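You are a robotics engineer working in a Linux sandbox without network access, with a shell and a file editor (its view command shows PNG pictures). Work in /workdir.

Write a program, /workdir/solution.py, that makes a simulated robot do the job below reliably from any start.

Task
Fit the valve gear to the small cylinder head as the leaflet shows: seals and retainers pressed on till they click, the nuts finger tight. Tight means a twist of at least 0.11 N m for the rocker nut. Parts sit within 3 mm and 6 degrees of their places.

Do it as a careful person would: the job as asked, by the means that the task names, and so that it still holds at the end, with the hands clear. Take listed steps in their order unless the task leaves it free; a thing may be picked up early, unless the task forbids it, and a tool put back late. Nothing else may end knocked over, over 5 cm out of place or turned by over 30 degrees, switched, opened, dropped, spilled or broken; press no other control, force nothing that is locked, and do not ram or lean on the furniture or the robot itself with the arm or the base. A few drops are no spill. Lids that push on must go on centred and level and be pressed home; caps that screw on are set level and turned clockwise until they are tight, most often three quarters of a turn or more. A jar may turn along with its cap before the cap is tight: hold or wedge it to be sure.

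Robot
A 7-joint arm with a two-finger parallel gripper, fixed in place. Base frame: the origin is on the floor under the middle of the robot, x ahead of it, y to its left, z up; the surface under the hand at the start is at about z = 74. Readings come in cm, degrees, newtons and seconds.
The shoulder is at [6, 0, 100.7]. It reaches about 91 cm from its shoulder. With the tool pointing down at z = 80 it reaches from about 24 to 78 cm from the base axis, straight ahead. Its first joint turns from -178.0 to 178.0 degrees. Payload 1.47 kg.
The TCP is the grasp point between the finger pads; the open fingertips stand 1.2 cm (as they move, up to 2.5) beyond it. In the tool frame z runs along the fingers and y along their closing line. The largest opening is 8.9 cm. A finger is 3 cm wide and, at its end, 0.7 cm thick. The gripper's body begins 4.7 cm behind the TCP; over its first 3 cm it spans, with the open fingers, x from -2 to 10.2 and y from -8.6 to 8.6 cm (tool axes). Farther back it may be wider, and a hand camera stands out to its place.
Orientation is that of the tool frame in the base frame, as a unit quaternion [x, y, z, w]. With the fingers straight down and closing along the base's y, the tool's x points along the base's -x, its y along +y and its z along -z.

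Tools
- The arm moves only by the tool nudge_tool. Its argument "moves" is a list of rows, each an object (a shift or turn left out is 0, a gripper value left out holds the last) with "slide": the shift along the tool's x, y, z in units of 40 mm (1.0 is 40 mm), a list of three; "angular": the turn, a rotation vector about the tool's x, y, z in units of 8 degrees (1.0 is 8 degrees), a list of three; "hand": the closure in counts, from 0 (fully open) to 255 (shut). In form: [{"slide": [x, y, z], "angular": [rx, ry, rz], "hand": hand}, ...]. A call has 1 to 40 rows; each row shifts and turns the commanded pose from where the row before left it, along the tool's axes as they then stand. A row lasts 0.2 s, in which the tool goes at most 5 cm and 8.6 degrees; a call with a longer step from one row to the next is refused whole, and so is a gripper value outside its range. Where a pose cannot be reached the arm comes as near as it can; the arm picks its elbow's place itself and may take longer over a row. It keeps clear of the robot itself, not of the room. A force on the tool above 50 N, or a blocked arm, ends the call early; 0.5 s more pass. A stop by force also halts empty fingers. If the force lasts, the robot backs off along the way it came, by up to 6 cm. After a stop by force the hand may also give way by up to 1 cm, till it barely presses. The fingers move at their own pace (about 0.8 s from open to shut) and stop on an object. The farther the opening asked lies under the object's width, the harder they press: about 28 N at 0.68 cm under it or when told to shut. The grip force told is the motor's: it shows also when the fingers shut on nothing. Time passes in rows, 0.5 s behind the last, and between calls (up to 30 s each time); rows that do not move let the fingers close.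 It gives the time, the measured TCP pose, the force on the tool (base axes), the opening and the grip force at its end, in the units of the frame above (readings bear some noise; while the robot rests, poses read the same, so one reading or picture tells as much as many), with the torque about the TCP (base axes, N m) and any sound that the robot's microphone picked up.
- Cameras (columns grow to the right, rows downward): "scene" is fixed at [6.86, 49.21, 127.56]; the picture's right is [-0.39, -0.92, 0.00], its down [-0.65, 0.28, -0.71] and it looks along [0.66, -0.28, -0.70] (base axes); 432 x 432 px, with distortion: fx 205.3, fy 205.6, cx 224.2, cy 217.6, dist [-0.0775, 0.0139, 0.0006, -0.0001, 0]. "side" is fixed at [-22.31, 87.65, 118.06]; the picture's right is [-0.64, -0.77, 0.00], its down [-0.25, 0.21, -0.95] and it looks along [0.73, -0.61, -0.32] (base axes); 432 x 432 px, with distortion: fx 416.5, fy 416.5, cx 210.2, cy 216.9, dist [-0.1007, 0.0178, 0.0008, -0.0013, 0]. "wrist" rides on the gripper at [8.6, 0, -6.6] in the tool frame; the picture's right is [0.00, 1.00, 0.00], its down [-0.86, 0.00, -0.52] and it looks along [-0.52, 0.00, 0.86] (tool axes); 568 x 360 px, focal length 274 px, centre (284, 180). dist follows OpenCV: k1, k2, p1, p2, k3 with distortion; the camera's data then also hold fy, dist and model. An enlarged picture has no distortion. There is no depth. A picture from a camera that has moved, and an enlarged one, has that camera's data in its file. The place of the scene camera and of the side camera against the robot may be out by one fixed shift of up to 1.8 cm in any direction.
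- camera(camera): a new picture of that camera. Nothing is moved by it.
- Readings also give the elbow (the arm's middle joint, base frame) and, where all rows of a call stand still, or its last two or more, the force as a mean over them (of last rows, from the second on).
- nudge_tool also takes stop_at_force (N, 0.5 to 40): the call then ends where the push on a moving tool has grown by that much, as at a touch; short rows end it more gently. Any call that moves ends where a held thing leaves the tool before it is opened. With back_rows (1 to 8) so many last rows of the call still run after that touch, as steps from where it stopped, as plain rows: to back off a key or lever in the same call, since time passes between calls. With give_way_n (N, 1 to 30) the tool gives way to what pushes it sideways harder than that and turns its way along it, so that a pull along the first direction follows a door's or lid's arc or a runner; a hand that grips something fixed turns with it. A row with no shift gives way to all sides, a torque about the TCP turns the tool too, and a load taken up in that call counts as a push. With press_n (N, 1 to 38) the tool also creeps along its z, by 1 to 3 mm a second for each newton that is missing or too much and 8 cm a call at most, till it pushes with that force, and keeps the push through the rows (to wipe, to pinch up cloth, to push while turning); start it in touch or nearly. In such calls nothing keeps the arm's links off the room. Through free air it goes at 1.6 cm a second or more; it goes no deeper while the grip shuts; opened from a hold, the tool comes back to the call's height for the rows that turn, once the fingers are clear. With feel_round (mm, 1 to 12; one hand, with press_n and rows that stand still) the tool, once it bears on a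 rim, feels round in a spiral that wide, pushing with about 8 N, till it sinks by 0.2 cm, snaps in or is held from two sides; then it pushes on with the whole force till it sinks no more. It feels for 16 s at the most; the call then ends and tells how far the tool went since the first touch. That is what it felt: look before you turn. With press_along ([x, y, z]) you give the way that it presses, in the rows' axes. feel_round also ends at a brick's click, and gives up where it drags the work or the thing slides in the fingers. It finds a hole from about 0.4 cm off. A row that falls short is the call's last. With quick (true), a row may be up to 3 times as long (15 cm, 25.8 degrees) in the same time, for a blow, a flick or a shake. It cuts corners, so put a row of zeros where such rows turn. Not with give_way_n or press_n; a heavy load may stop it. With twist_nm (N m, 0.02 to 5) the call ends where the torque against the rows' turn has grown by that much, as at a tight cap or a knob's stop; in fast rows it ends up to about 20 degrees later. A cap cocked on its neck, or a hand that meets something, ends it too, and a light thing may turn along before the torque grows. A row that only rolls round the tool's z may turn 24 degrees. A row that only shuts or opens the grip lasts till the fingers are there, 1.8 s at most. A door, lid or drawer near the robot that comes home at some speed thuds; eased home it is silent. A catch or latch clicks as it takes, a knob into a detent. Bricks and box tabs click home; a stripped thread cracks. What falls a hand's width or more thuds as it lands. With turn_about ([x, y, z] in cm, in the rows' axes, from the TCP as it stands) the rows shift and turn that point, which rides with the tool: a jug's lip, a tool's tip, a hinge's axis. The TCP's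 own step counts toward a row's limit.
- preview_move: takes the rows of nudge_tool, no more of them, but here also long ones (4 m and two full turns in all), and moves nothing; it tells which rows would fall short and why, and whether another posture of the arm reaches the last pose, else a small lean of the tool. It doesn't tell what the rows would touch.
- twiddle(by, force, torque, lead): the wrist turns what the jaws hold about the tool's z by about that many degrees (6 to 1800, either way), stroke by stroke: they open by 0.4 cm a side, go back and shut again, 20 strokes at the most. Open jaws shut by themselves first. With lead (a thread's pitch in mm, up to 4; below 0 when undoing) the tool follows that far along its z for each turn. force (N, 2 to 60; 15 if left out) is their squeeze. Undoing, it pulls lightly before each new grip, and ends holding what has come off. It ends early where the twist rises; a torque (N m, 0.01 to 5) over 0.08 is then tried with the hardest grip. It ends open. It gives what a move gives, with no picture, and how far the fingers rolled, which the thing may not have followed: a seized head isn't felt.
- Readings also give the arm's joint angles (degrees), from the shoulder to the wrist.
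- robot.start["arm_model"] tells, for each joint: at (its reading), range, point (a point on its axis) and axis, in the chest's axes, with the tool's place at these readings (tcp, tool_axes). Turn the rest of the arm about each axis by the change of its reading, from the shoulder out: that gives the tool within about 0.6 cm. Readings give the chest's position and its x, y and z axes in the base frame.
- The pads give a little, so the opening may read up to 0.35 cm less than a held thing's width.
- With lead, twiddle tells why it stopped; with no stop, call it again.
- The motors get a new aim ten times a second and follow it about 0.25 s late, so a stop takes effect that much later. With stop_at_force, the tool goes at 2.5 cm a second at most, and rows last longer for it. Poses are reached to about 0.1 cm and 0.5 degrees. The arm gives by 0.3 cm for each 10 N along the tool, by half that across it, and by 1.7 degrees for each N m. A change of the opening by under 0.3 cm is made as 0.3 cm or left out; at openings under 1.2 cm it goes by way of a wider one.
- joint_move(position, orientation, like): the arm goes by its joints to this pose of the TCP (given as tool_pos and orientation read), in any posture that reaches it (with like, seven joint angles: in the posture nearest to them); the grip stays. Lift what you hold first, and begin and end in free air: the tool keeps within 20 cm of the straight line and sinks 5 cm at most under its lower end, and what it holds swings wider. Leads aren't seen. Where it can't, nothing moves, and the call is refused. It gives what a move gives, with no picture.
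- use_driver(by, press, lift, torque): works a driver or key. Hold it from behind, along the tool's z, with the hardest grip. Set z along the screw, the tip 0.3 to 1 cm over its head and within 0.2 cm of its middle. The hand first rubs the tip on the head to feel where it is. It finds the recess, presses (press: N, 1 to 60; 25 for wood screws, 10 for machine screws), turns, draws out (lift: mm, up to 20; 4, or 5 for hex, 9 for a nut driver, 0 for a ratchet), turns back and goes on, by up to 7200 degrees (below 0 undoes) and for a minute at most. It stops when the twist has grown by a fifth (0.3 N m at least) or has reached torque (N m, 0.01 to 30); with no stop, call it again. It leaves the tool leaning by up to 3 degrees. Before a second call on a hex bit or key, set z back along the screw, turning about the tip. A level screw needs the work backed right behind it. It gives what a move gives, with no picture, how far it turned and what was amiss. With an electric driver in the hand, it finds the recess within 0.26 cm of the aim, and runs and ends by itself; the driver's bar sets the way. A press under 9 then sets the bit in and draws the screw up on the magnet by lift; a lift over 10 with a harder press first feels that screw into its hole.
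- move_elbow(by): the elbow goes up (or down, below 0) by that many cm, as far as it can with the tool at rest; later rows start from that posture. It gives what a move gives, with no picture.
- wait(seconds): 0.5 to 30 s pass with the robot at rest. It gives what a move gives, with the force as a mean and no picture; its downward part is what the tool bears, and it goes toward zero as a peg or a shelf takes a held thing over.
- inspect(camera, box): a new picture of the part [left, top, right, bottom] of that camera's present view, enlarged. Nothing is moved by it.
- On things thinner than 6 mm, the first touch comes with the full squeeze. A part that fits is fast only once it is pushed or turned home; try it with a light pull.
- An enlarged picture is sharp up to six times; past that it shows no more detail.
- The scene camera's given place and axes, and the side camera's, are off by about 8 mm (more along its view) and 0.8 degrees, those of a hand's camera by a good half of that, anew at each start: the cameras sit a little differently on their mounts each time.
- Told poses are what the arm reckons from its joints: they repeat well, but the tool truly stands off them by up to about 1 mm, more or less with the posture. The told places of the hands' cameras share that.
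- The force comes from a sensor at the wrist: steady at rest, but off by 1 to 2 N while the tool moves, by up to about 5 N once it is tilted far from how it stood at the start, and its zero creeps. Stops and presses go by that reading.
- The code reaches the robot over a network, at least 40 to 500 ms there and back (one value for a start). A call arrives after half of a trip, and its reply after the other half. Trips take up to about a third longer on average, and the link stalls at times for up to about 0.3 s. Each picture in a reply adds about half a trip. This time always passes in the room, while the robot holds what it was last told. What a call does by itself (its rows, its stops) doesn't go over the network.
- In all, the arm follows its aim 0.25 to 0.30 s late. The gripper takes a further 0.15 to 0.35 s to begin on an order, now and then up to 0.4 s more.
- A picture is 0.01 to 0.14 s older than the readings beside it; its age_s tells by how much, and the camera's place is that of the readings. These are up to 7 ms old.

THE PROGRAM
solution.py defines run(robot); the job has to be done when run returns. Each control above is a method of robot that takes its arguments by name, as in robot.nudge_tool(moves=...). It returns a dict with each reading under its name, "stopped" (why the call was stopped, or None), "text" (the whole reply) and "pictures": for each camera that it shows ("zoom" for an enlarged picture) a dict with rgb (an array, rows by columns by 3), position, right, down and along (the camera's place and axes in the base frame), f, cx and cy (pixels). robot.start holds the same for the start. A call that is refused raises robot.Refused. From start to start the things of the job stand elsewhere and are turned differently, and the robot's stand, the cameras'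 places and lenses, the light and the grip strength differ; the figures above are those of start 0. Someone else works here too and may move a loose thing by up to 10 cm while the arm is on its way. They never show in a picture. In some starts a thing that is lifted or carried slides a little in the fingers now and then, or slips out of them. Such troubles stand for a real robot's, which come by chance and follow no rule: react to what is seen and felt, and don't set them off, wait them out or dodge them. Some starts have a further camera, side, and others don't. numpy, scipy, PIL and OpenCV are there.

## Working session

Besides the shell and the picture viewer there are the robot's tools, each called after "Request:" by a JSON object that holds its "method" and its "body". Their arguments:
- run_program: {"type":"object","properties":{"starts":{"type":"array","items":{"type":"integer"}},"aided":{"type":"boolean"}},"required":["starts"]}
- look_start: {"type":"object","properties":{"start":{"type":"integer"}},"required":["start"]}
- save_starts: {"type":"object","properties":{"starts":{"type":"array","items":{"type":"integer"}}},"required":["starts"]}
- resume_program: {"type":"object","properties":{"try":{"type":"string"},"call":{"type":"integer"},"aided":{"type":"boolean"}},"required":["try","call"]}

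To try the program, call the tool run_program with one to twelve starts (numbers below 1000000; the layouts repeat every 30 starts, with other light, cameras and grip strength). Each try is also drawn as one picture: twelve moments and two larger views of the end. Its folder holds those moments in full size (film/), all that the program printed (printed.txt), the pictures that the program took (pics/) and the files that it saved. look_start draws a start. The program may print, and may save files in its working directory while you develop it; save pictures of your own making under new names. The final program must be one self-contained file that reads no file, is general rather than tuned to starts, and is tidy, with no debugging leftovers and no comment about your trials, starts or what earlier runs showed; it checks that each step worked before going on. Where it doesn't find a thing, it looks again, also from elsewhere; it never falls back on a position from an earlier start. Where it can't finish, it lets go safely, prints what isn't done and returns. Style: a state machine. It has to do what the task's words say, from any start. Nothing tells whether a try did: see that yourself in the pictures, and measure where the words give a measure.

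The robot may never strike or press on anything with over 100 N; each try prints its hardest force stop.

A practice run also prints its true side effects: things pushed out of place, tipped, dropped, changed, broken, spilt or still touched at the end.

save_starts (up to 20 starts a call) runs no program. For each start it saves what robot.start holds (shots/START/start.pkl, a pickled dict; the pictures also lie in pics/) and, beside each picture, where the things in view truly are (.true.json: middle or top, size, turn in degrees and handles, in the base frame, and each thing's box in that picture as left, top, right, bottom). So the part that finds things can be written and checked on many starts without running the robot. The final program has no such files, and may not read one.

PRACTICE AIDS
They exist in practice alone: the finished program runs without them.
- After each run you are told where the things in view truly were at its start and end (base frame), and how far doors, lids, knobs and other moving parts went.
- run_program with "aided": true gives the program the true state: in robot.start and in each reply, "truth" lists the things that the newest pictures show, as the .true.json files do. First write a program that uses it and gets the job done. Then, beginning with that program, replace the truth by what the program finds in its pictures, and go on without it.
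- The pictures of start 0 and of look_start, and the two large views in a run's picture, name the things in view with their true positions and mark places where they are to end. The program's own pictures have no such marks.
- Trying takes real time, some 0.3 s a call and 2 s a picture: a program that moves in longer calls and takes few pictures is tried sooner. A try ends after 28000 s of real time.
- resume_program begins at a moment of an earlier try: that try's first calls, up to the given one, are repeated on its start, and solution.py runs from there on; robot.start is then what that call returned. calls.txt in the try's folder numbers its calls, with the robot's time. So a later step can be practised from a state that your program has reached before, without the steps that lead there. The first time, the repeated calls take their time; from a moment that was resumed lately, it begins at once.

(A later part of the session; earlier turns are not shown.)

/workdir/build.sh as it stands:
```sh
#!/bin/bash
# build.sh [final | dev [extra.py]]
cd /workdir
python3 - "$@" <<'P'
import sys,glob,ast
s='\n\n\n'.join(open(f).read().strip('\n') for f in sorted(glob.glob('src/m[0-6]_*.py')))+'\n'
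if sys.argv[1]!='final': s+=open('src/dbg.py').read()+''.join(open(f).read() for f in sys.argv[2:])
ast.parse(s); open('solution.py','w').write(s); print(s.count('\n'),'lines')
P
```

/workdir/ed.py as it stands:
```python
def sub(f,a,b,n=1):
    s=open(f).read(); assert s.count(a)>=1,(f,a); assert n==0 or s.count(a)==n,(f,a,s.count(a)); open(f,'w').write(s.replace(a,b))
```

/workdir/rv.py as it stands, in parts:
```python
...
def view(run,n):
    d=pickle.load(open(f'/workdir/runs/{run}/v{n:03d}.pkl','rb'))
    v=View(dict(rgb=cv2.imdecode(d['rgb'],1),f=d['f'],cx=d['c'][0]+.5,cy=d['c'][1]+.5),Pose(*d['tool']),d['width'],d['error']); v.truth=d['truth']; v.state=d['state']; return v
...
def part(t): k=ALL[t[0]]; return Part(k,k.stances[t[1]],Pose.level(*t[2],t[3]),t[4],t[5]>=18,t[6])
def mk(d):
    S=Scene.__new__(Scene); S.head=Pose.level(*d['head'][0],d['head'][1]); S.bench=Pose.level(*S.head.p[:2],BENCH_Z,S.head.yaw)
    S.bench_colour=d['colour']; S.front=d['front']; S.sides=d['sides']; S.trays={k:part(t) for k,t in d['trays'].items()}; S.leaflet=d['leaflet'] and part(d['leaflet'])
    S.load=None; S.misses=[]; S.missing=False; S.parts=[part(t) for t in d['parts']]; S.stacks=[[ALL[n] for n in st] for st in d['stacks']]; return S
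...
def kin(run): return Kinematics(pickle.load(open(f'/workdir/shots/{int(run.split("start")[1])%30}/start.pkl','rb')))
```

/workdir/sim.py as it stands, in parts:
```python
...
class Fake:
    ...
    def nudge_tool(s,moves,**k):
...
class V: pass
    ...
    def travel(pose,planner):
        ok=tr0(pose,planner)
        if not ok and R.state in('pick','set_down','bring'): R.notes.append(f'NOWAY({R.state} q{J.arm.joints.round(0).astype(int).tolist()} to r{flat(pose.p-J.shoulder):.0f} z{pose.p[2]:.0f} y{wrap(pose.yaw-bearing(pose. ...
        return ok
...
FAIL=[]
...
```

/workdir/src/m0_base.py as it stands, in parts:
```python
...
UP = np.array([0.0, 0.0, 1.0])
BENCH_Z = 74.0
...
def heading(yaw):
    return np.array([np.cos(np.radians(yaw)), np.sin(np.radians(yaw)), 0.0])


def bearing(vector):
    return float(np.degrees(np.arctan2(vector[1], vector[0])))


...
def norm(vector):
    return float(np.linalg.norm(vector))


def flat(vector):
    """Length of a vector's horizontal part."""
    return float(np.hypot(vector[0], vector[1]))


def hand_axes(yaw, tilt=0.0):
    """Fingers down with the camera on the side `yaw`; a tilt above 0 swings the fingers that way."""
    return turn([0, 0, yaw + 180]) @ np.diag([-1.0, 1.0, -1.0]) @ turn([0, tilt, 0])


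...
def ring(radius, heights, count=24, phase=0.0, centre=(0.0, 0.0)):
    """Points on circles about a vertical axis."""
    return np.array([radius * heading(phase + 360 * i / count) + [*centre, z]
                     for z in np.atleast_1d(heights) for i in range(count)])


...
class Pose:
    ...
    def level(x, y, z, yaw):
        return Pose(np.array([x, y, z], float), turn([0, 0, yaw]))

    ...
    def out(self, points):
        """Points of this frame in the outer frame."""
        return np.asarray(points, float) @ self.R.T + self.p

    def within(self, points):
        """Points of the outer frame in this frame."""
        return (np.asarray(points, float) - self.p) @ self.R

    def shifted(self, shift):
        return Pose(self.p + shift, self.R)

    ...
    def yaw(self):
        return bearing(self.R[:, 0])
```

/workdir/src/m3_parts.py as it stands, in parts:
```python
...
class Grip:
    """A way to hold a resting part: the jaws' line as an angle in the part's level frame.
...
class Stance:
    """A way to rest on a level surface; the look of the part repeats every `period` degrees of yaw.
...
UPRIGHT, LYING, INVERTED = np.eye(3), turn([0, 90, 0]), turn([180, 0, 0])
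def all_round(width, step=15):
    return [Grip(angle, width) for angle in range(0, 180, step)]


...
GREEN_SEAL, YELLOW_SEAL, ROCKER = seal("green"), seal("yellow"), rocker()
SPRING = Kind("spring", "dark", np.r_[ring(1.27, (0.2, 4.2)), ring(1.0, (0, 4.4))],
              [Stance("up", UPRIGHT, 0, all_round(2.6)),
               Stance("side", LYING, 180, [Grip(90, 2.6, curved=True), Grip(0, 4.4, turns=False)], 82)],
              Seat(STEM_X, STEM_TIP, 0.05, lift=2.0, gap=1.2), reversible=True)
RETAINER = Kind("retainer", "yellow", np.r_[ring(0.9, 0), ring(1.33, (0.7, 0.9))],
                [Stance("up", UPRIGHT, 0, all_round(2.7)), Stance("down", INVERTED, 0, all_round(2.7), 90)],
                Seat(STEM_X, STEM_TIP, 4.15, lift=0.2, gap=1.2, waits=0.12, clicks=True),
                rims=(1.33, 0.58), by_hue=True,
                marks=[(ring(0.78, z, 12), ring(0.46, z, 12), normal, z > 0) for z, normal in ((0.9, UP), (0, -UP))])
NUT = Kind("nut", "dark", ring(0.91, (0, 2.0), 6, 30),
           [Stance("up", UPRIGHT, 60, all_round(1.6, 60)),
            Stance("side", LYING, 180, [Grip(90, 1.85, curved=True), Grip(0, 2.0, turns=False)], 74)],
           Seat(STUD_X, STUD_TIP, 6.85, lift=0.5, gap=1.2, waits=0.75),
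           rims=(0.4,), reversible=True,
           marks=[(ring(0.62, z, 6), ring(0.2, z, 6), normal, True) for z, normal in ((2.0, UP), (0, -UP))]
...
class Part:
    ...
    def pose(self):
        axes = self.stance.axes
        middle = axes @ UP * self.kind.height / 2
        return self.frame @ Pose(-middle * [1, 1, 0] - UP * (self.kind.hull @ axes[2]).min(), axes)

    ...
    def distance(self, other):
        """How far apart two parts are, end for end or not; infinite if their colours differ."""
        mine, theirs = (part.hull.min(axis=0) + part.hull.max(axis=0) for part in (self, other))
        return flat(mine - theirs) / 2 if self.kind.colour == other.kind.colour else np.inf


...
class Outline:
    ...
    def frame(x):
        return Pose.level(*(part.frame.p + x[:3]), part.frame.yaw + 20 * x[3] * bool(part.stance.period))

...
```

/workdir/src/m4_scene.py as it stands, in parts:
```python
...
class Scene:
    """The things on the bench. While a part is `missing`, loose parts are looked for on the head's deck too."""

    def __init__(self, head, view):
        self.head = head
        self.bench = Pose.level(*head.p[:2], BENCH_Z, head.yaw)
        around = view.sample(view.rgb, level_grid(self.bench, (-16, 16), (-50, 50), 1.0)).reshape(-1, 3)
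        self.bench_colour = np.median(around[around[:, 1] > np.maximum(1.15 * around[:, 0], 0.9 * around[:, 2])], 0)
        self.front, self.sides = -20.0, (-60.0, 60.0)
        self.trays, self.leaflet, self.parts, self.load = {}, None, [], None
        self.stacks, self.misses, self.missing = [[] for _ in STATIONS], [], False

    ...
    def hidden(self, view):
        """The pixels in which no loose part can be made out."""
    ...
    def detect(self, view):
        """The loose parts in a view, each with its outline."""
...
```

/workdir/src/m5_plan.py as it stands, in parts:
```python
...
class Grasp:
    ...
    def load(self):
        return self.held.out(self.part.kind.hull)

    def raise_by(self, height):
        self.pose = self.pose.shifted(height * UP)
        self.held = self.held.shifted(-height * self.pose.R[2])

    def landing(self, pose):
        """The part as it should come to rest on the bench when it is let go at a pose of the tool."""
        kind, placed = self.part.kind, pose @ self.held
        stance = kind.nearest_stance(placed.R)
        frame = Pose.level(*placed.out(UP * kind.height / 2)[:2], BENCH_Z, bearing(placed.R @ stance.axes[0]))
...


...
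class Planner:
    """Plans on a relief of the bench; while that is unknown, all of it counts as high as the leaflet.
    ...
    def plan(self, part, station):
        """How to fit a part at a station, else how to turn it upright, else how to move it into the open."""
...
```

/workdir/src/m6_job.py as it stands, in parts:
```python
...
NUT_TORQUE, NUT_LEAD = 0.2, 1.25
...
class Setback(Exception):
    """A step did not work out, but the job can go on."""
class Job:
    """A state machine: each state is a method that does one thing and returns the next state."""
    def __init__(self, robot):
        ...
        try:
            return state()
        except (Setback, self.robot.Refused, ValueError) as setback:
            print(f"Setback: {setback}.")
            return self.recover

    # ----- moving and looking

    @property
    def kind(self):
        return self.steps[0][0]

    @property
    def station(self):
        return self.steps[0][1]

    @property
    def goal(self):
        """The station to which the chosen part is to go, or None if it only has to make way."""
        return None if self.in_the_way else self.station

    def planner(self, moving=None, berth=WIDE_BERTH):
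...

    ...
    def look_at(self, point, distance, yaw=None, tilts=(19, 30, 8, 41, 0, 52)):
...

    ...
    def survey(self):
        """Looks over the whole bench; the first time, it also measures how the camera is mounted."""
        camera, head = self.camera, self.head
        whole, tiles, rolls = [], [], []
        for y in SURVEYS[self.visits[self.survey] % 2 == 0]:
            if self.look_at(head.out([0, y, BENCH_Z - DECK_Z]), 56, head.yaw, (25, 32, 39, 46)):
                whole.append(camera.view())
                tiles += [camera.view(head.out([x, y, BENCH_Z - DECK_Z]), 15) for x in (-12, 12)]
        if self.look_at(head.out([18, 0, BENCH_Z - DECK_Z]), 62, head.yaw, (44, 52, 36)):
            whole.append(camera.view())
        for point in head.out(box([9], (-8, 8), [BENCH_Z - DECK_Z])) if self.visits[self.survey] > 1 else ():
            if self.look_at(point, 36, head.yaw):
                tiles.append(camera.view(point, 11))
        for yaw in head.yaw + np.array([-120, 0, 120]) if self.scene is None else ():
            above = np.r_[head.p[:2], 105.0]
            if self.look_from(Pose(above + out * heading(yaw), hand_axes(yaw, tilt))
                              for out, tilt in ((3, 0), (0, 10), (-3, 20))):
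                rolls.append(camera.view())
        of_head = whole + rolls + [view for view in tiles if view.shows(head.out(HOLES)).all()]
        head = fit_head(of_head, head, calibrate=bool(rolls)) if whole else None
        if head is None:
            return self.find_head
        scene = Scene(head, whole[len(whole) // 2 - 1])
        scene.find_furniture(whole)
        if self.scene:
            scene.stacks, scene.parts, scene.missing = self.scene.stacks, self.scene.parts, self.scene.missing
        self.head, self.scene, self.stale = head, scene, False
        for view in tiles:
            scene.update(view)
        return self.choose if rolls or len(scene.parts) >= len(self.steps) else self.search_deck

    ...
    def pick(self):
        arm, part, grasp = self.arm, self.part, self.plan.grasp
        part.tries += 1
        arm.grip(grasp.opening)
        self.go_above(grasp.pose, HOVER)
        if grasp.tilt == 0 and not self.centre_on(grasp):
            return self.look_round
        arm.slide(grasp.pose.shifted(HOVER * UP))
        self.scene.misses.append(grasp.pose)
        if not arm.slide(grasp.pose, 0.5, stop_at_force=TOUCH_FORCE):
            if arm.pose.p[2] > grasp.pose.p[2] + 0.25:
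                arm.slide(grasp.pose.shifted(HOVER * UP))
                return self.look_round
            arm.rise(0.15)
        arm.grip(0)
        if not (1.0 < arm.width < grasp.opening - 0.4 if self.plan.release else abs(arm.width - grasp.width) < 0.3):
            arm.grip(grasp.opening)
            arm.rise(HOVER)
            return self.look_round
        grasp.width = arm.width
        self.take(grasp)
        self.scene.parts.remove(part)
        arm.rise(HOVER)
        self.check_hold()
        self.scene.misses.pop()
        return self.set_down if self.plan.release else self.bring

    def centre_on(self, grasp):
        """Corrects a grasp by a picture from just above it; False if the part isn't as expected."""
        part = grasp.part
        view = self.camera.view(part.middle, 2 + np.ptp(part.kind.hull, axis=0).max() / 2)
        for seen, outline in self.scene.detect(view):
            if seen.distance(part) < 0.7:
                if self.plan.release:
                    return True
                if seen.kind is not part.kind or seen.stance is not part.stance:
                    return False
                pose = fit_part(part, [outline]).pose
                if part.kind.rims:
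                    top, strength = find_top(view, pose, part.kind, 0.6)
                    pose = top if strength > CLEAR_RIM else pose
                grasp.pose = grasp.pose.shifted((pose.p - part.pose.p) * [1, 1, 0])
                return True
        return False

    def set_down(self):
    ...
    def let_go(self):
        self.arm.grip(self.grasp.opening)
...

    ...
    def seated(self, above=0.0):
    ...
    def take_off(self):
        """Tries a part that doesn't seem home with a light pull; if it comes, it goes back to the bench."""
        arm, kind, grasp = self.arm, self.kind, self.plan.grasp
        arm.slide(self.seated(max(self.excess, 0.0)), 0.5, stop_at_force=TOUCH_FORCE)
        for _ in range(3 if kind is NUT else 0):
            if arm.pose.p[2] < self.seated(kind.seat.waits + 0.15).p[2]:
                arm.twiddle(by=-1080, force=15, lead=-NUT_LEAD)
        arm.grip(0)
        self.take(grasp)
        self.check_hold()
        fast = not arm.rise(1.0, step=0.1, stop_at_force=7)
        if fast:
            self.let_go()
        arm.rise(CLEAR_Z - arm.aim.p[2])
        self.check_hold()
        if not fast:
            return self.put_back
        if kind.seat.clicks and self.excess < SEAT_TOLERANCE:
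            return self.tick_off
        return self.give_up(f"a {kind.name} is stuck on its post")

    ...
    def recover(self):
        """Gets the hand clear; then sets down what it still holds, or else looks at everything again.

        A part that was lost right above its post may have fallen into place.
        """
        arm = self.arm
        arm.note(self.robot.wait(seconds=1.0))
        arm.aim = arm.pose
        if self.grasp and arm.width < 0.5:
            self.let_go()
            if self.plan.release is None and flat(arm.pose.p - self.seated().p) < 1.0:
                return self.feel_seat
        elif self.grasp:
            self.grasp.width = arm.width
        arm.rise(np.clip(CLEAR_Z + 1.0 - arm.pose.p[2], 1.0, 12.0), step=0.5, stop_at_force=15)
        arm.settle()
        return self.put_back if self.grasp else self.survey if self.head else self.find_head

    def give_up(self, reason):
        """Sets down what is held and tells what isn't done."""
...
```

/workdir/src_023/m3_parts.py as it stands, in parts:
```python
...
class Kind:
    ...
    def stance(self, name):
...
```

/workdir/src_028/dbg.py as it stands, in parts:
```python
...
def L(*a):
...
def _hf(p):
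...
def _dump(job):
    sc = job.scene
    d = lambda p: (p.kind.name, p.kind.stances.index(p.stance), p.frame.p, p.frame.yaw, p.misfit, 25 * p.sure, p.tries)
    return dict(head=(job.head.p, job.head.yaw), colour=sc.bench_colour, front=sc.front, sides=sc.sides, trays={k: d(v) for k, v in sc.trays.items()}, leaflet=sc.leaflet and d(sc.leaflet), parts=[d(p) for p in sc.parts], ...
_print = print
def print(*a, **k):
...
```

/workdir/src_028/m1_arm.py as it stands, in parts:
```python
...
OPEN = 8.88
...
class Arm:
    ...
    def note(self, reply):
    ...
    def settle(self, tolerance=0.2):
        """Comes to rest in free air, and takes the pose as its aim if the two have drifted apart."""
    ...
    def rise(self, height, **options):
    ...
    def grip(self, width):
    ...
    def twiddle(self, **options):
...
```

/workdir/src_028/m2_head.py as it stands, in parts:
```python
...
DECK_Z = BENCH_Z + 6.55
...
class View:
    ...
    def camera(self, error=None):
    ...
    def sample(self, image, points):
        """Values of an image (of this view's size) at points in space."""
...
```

View /workdir/v/a.png

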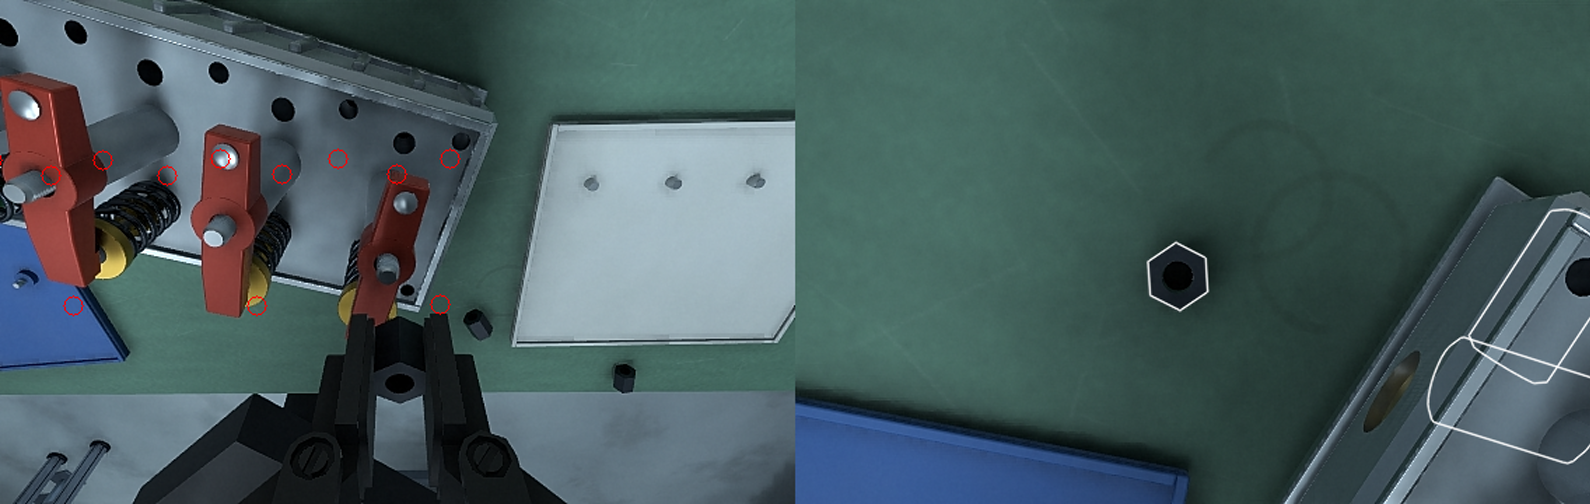

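```bash
cd /workdir; export OMP_NUM_THREADS=1 OPENBLAS_NUM_THREADS=1; rm -rf src_029; cp -r src src_029; cat > /tmp/e5.py <<'E'
from ed import sub
f='src/m3_parts.py'
sub(f,'''                [Stance("up", UPRIGHT, 0, all_round(2.7)), Stance("down", INVERTED, 0, all_round(2.7), 90)],
''','''                [Stance("up", UPRIGHT, 0, all_round(2.7)), Stance("down", INVERTED, 0, all_round(2.7), 85),
                 Stance("side", LYING, 360, [Grip(90, 2.7, curved=True), Grip(0, 0.9, turns=False)], 72)],
''')
f='src/m4_scene.py'
sub(f,'''    def __init__(self, head, view):
        self.head = head
        self.bench = Pose.level(*head.p[:2], BENCH_Z, head.yaw)
''','''    def __init__(self, head, bench, view):
        self.head, self.bench = head, bench
''')
f='src/m6_job.py'
sub(f,'''        whole, tiles, rolls = [], [], []
''','''        bench = self.scene.bench if self.scene else Pose.level(*head.p[:2], BENCH_Z, head.yaw)
        whole, tiles, rolls = [], [], []
''')
sub(f,'''            if self.look_at(head.out([0, y, BENCH_Z - DECK_Z]), 56, head.yaw, (25, 32, 39, 46)):
                whole.append(camera.view())
                tiles += [camera.view(head.out([x, y, BENCH_Z - DECK_Z]), 15) for x in (-12, 12)]
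        if self.look_at(head.out([18, 0, BENCH_Z - DECK_Z]), 62, head.yaw, (44, 52, 36)):
''','''            if self.look_at(bench.out([0, y, 0]), 56, bench.yaw, (25, 32, 39, 46)):
                whole.append(camera.view())
                tiles += [camera.view(bench.out([x, y, 0]), 15) for x in (-12, 12)]
        if self.look_at(bench.out([18, 0, 0]), 62, bench.yaw, (44, 52, 36)):
''')
sub(f,'''        scene = Scene(head, whole[len(whole) // 2 - 1])
''','''        bench = bench if self.scene else Pose.level(*head.p[:2], BENCH_Z, head.yaw)
        scene = Scene(head, bench, whole[len(whole) // 2 - 1])
''')
sub(f,'''                grasp.pose = grasp.pose.shifted((pose.p - part.pose.p) * [1, 1, 0])
                return True
        return False
''','''                grasp.pose = grasp.pose.shifted((pose.p - part.pose.p) * [1, 1, 0])
                return True
        return bool(self.plan.release) and view.sample(self.scene.hidden(view), part.hull).mean() > 0.2
''')
sub(f,'''        """Corrects a grasp by a picture from just above it; False if the part isn't as expected."""''','''        """Corrects a grasp by a picture from just above it; False if that shows the part not to be as expected."""''')
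sub(f,'''        if not (1.0 < arm.width < grasp.opening - 0.4 if self.plan.release else abs(arm.width - grasp.width) < 0.3):
''','''        loosely = self.plan.release and grasp.least_width < arm.width < grasp.opening - 0.4
        if not loosely and abs(arm.width - grasp.width) > 0.3:
''')
sub(f,'''        if self.grasp and arm.width < 0.5:
            self.let_go()
            if self.plan.release is None and flat(arm.pose.p - self.seated().p) < 1.0:
                return self.feel_seat
''','''        if self.grasp and arm.width < self.grasp.least_width:
            self.let_go()
            if not self.plan.release and not self.visits[self.take_off] and flat(arm.pose.p - self.seated().p) < 1.0:
                return self.feel_seat
''')
sub(f,'''        for _ in range(3 if kind is NUT else 0):
            if arm.pose.p[2] < self.seated(kind.seat.waits + 0.15).p[2]:
                arm.twiddle(by=-1080, force=15, lead=-NUT_LEAD)
''','''        for _ in range(4 if kind is NUT else 0):
            arm.twiddle(by=-1080, force=15, lead=-NUT_LEAD)
            if "come off" in arm.stopped:
                break
''')
f='src/m5_plan.py'
sub(f,'''    def raise_by(self, height):''','''    @property
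    def least_width(self):
        """The opening below which the jaws can't be holding the part."""
        return min(1.0, self.part.kind.height - 0.2)

    def raise_by(self, height):''')
sub('src/dbg.py',"return dict(head=(job.head.p, job.head.yaw),","return dict(head=(job.head.p, job.head.yaw), bench=(sc.bench.p, sc.bench.yaw),")
sub('rv.py',"S.bench=Pose.level(*S.head.p[:2],BENCH_Z,S.head.yaw)","S.bench=Pose.level(*d['bench'][0],d['bench'][1]) if 'bench' in d else Pose.level(*S.head.p[:2],BENCH_Z,S.head.yaw)")
E
PYTHONPATH=. python3 /tmp/e5.py
python3 - <<'E'
from rv import *
import rv
r='029_start142'; K=kin(r)
for lo in (0.7,0.45):
    RETAINER.hull=np.r_[ring(0.9, 0), ring(1.33, (lo, 0.9))]
    print('flange from',lo)
    for n in (70,82,84,103,116,135):
        S=scene(r,n); v=view(r,n)
        for p,o in S.detect(v):
            if p.kind.colour=='yellow':
                t=min(v.truth,key=lambda t:norm(np.array(t['centre'])-p.middle))
                print(' ',n,p.kind.name,p.stance.name,round(p.misfit,3),round(p.frame.yaw),(p.middle-t['centre']).round(2),t['yaw'],t['tilt'])
                if n==84:
                    S.parts=[q for q in S.parts if q.distance(p)>2]+[p]; pl=Planner(K,S,p).plan(p,3); print('   plan',pl and (pl.grasp.tilt,pl.tilt,pl.grasp.width,pl.grasp.landing(pl.release).stance.name))
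E
grep -h "    scene" runs/026_*/log.txt runs/029_*/log.txt | grep -o "tray/up[^']*" | grep -o "mf[0-9.]*" | sort | awk '{v=substr($1,3)+0; b=int(v*10)/10; c[b]++} END{for(k in c) print k,c[k]}' | sort -n
```

```text
flange from 0.7
  70 retainer up 0.03 0 [-0.05 -0.03 -0.08] -45.0 0
  82 retainer down 0.018 0 [ 0.04  0.01 -0.05] -6.0 180
  84 retainer side 0.091 -29 [-0.04 -0.06  0.02] 62.0 90
   plan (0, 0, 0.9, 'side')
  103 retainer side 0.072 -29 [-0.03 -0.04  0.03] 62.0 90
  116 retainer side 0.07 -29 [-0.03 -0.03  0.03] 62.0 90
  135 retainer side 0.081 -29 [-0.06 -0.03  0.02] 62.0 90
flange from 0.45
  70 retainer up 0.03 0 [-0.05 -0.03 -0.08] -45.0 0
  82 retainer down 0.028 0 [ 0.04  0.01 -0.05] -6.0 180
  84 retainer side 0.104 -29 [-0.03 -0.07  0.02] 62.0 90
   plan (0, 0, 0.9, 'side')
  103 retainer side 0.08 -29 [-0.02 -0.06  0.02] 62.0 90
  116 retainer side 0.078 -29 [-0.01 -0.04  0.02] 62.0 90
  135 retainer side 0.094 -29 [-0.05 -0.04  0.02] 62.0 90
0 3
0.1 58
0.2 11
0.3 4
0.4 1
0.5 1
0.6 3
0.7 2
1.5 1
```

```bash
cd /workdir; export OMP_NUM_THREADS=1 OPENBLAS_NUM_THREADS=1; python3 - <<'E'
import re,glob
for d in sorted(glob.glob('runs/026_*')+glob.glob('runs/029_*')):
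    rows=[re.findall(r"tray/up at\[([^\]]*)\] yaw(\S+) mf(\S+)",l) for l in open(d+'/log.txt') if l.startswith('    scene')]
    if any(float(t[2])>.35 for r in rows for t in r) or any(len(r)!=2 for r in rows):
        print(d[5:]); [print('    ',sorted(r,key=lambda t:float(t[0].split()[1]))) for r in rows]
E
```

```text
026_start63
     [(' -0.83 -29.22   0.18', '-12', '0.11'), ('-6.93 29.46 -0.37', '3', '0.11')]
     [(' -0.42 -29.29   0.13', '-12', '0.11'), ('-7.13 29.4  -0.38', '3', '0.62')]
     [(' -0.44 -29.31   0.08', '-12', '0.10'), ('-7.11 29.38 -0.34', '2', '0.28')]
026_start80
     [(' -5.03 -27.99   0.05', '45', '0.11'), ('-4.95 28.05 -0.26', '45', '0.67')]
029_start125
     [(' -7.55 -27.07   0.18', '-2', '0.12'), ('-4.99 28.07 -0.26', '-0', '0.11')]
     [(' -7.51 -27.11   0.13', '-2', '0.79'), ('-5.03 28.09 -0.26', '0', '0.11')]
029_start126
     [(' -4.21 -29.69   0.13', '46', '0.13'), ('-7.   27.67 -0.29', '50', '0.25')]
     [(' -4.22 -29.7    0.06', '46', '0.12'), ('-7.02 27.65 -0.27', '50', '0.26')]
     [(' -4.18 -29.71   0.1 ', '46', '0.12'), ('-7.07 27.66 -0.27', '50', '0.14')]
     [(' -4.18 -29.71   0.1 ', '46', '0.12'), ('-7.07 27.66 -0.27', '50', '0.14')]
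     [(' -0.1 -31.7   0.1', '46', '0.12'), ('-17.99  22.74  -0.06', '51', '0.77')]
029_start134
     [(' -4.98 -27.98   0.17', '45', '0.13'), ('-4.98 28.11 -0.26', '45', '0.33')]
     [(' -5.04 -27.93   0.24', '45', '0.11'), ('-4.88 28.12 -0.23', '45', '0.33')]
     [(' -5.03 -27.94   0.11', '45', '0.45'), ('-4.86 28.16 -0.29', '45', '0.12')]
029_start135
     [(' -4.98 -28.02   0.04', '0', '1.56'), ('-6.9  27.75 -0.32', '2', '0.29')]
029_start138
     [(' -5.07 -27.93   0.24', '-0', '0.14'), ('-4.97 28.08 -0.23', '-0', '0.36')]
029_start144
     [(' -5.03 -27.92   0.25', '45', '0.12'), ('-4.95 28.08 -0.35', '45', '0.12')]
     [(' -5.04 -28.     0.15', '45', '0.10'), ('-5.01 28.08 -0.35', '45', '0.63')]
     [(' -4.96 -27.99   0.19', '45', '0.12'), ('-5.   28.05 -0.35', '45', '0.52')]
```

```bash
cd /workdir; export OMP_NUM_THREADS=1 OPENBLAS_NUM_THREADS=1; cp src/x.py x_post.py; cat > src/x.py <<'E'
TIME_CAP, MOST_STATES = 1900, 40
_T = {}
def PREPARE(job):
    job.steps = [(GREEN_SEAL, 0), (YELLOW_SEAL, 1), (SPRING, 1), (RETAINER, 0), (RETAINER, 2), (RETAINER, 3), (ROCKER, 0), (ROCKER, 2), (NUT, 1), (NUT, 3), (SPRING, 2)]
    _T['rng'] = np.random.default_rng(int(abs(np.sum(job.robot.start['pictures']['wrist']['rgb']))) % 100000)
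def _drop(job):
    arm, r = job.arm, _T['rng']; _T['dropped'] = True
    for p in job.scene.parts:
        if p.kind.colour == job.kind.colour: p.tries += 40
    far = flat(arm.pose.p - job.head.p) > 22
    if r.random() < 0.55 or not far:
        L('HOOK DROP', job.kind.name, 'lift', _hf(arm.pose.p)); arm.rise(-r.uniform(0, 6)); arm.grip(arm.width + 0.6)
    else:
        L('HOOK DROP', job.kind.name, 'carry', _hf(arm.pose.p))
        d = 2.6 * heading(bearing(job.head.p - arm.pose.p)) + 1.0 * UP
        rows = [{'slide': (arm.aim.R.T @ d / 4).tolist()} for _ in range(4)]
        rows[0]['hand'] = float(255 * (1 - min(arm.width + 0.8, OPEN) / OPEN))
        arm.note(job.robot.nudge_tool(moves=rows))
    arm.settle(); arm.rise(3.0); arm.grip(0)
    raise Setback('forced drop')
def _next(job, ok):
    for p in job.scene.parts:
        if p.kind.colour == job.kind.colour and _T.get('dropped'):
            p.tries = p.tries - 40 if p.tries >= 40 else p.tries + 80 * (not ok)
    _T['dropped'] = False; job.steps.pop(0); job.visits.clear(); job.scene.misses.clear()
    return job.choose if job.steps else None
_set0, _choose0 = Job.set_down, Job.choose
def _set(self):
    if not _T.get('dropped') and not self.in_the_way and _T['rng'].random() < 0.4: _drop(self)
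    return _set0(self)
def _bring(self):
    if not _T.get('dropped'): _drop(self)
    L('HOOK RECOVERED', self.kind.name, self.visits[self.pick], 'picks')
    for y in sorted((22, -22, 32, -32), key=lambda y: abs(y - self.scene.bench.within(self.arm.pose.p)[1])):
        p = self.scene.bench.out([self.scene.front - 7, y, 16])
        if self.travel(Pose(p, hand_axes(bearing(p - self.shoulder))), self.planner()): break
    self.let_go()
    return _next(self, True)
def _choose(self):
    nxt = _choose0(self)
    if nxt == self.examine and self.part.tries >= 40:
        return self.survey if self.visits[self.survey] < 3 else self.give_up('lost')
    return nxt
def _give(self, reason):
    L('HOOK FAIL', self.kind.name, reason)
    if self.grasp: self.let_go()
    return _next(self, False)
_bring.__name__ = 'bring'; _set.__name__ = 'set_down'; _choose.__name__ = 'choose'
Job.bring, Job.set_down, Job.choose, Job.give_up = _bring, _set, _choose, _give
_print0 = _print
def _print(*a, **k):
    if 'file' in k or 'END' in str(a[0]): _print0(*a, **k)
E
./build.sh dev src/x.py; python3 - <<'E'
import pickle
s=pickle.load(open('shots/0/start.pkl','rb')); print(s['pictures'].keys())
E
python3 sim.py 0.03 3 22 5 | cut -c1-500
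```

```text
1919 lines
dict_keys(['scene', 'wrist', 'side'])
22 OK  picks36 t1799 cpu10 [drop yellow/up [-9. 33.]] <Setback: the yellow seal has slipped.> [drop yellow/side [-11. -3.]] <Setback: the yellow seal has slipped.> <Setback: the yellow seal is not on its post.> yellow/side:t35y33>35 yellow/side:t40y4>-32 yellow/up:t0y-2
5 OK  picks30 t1478 cpu6 
```

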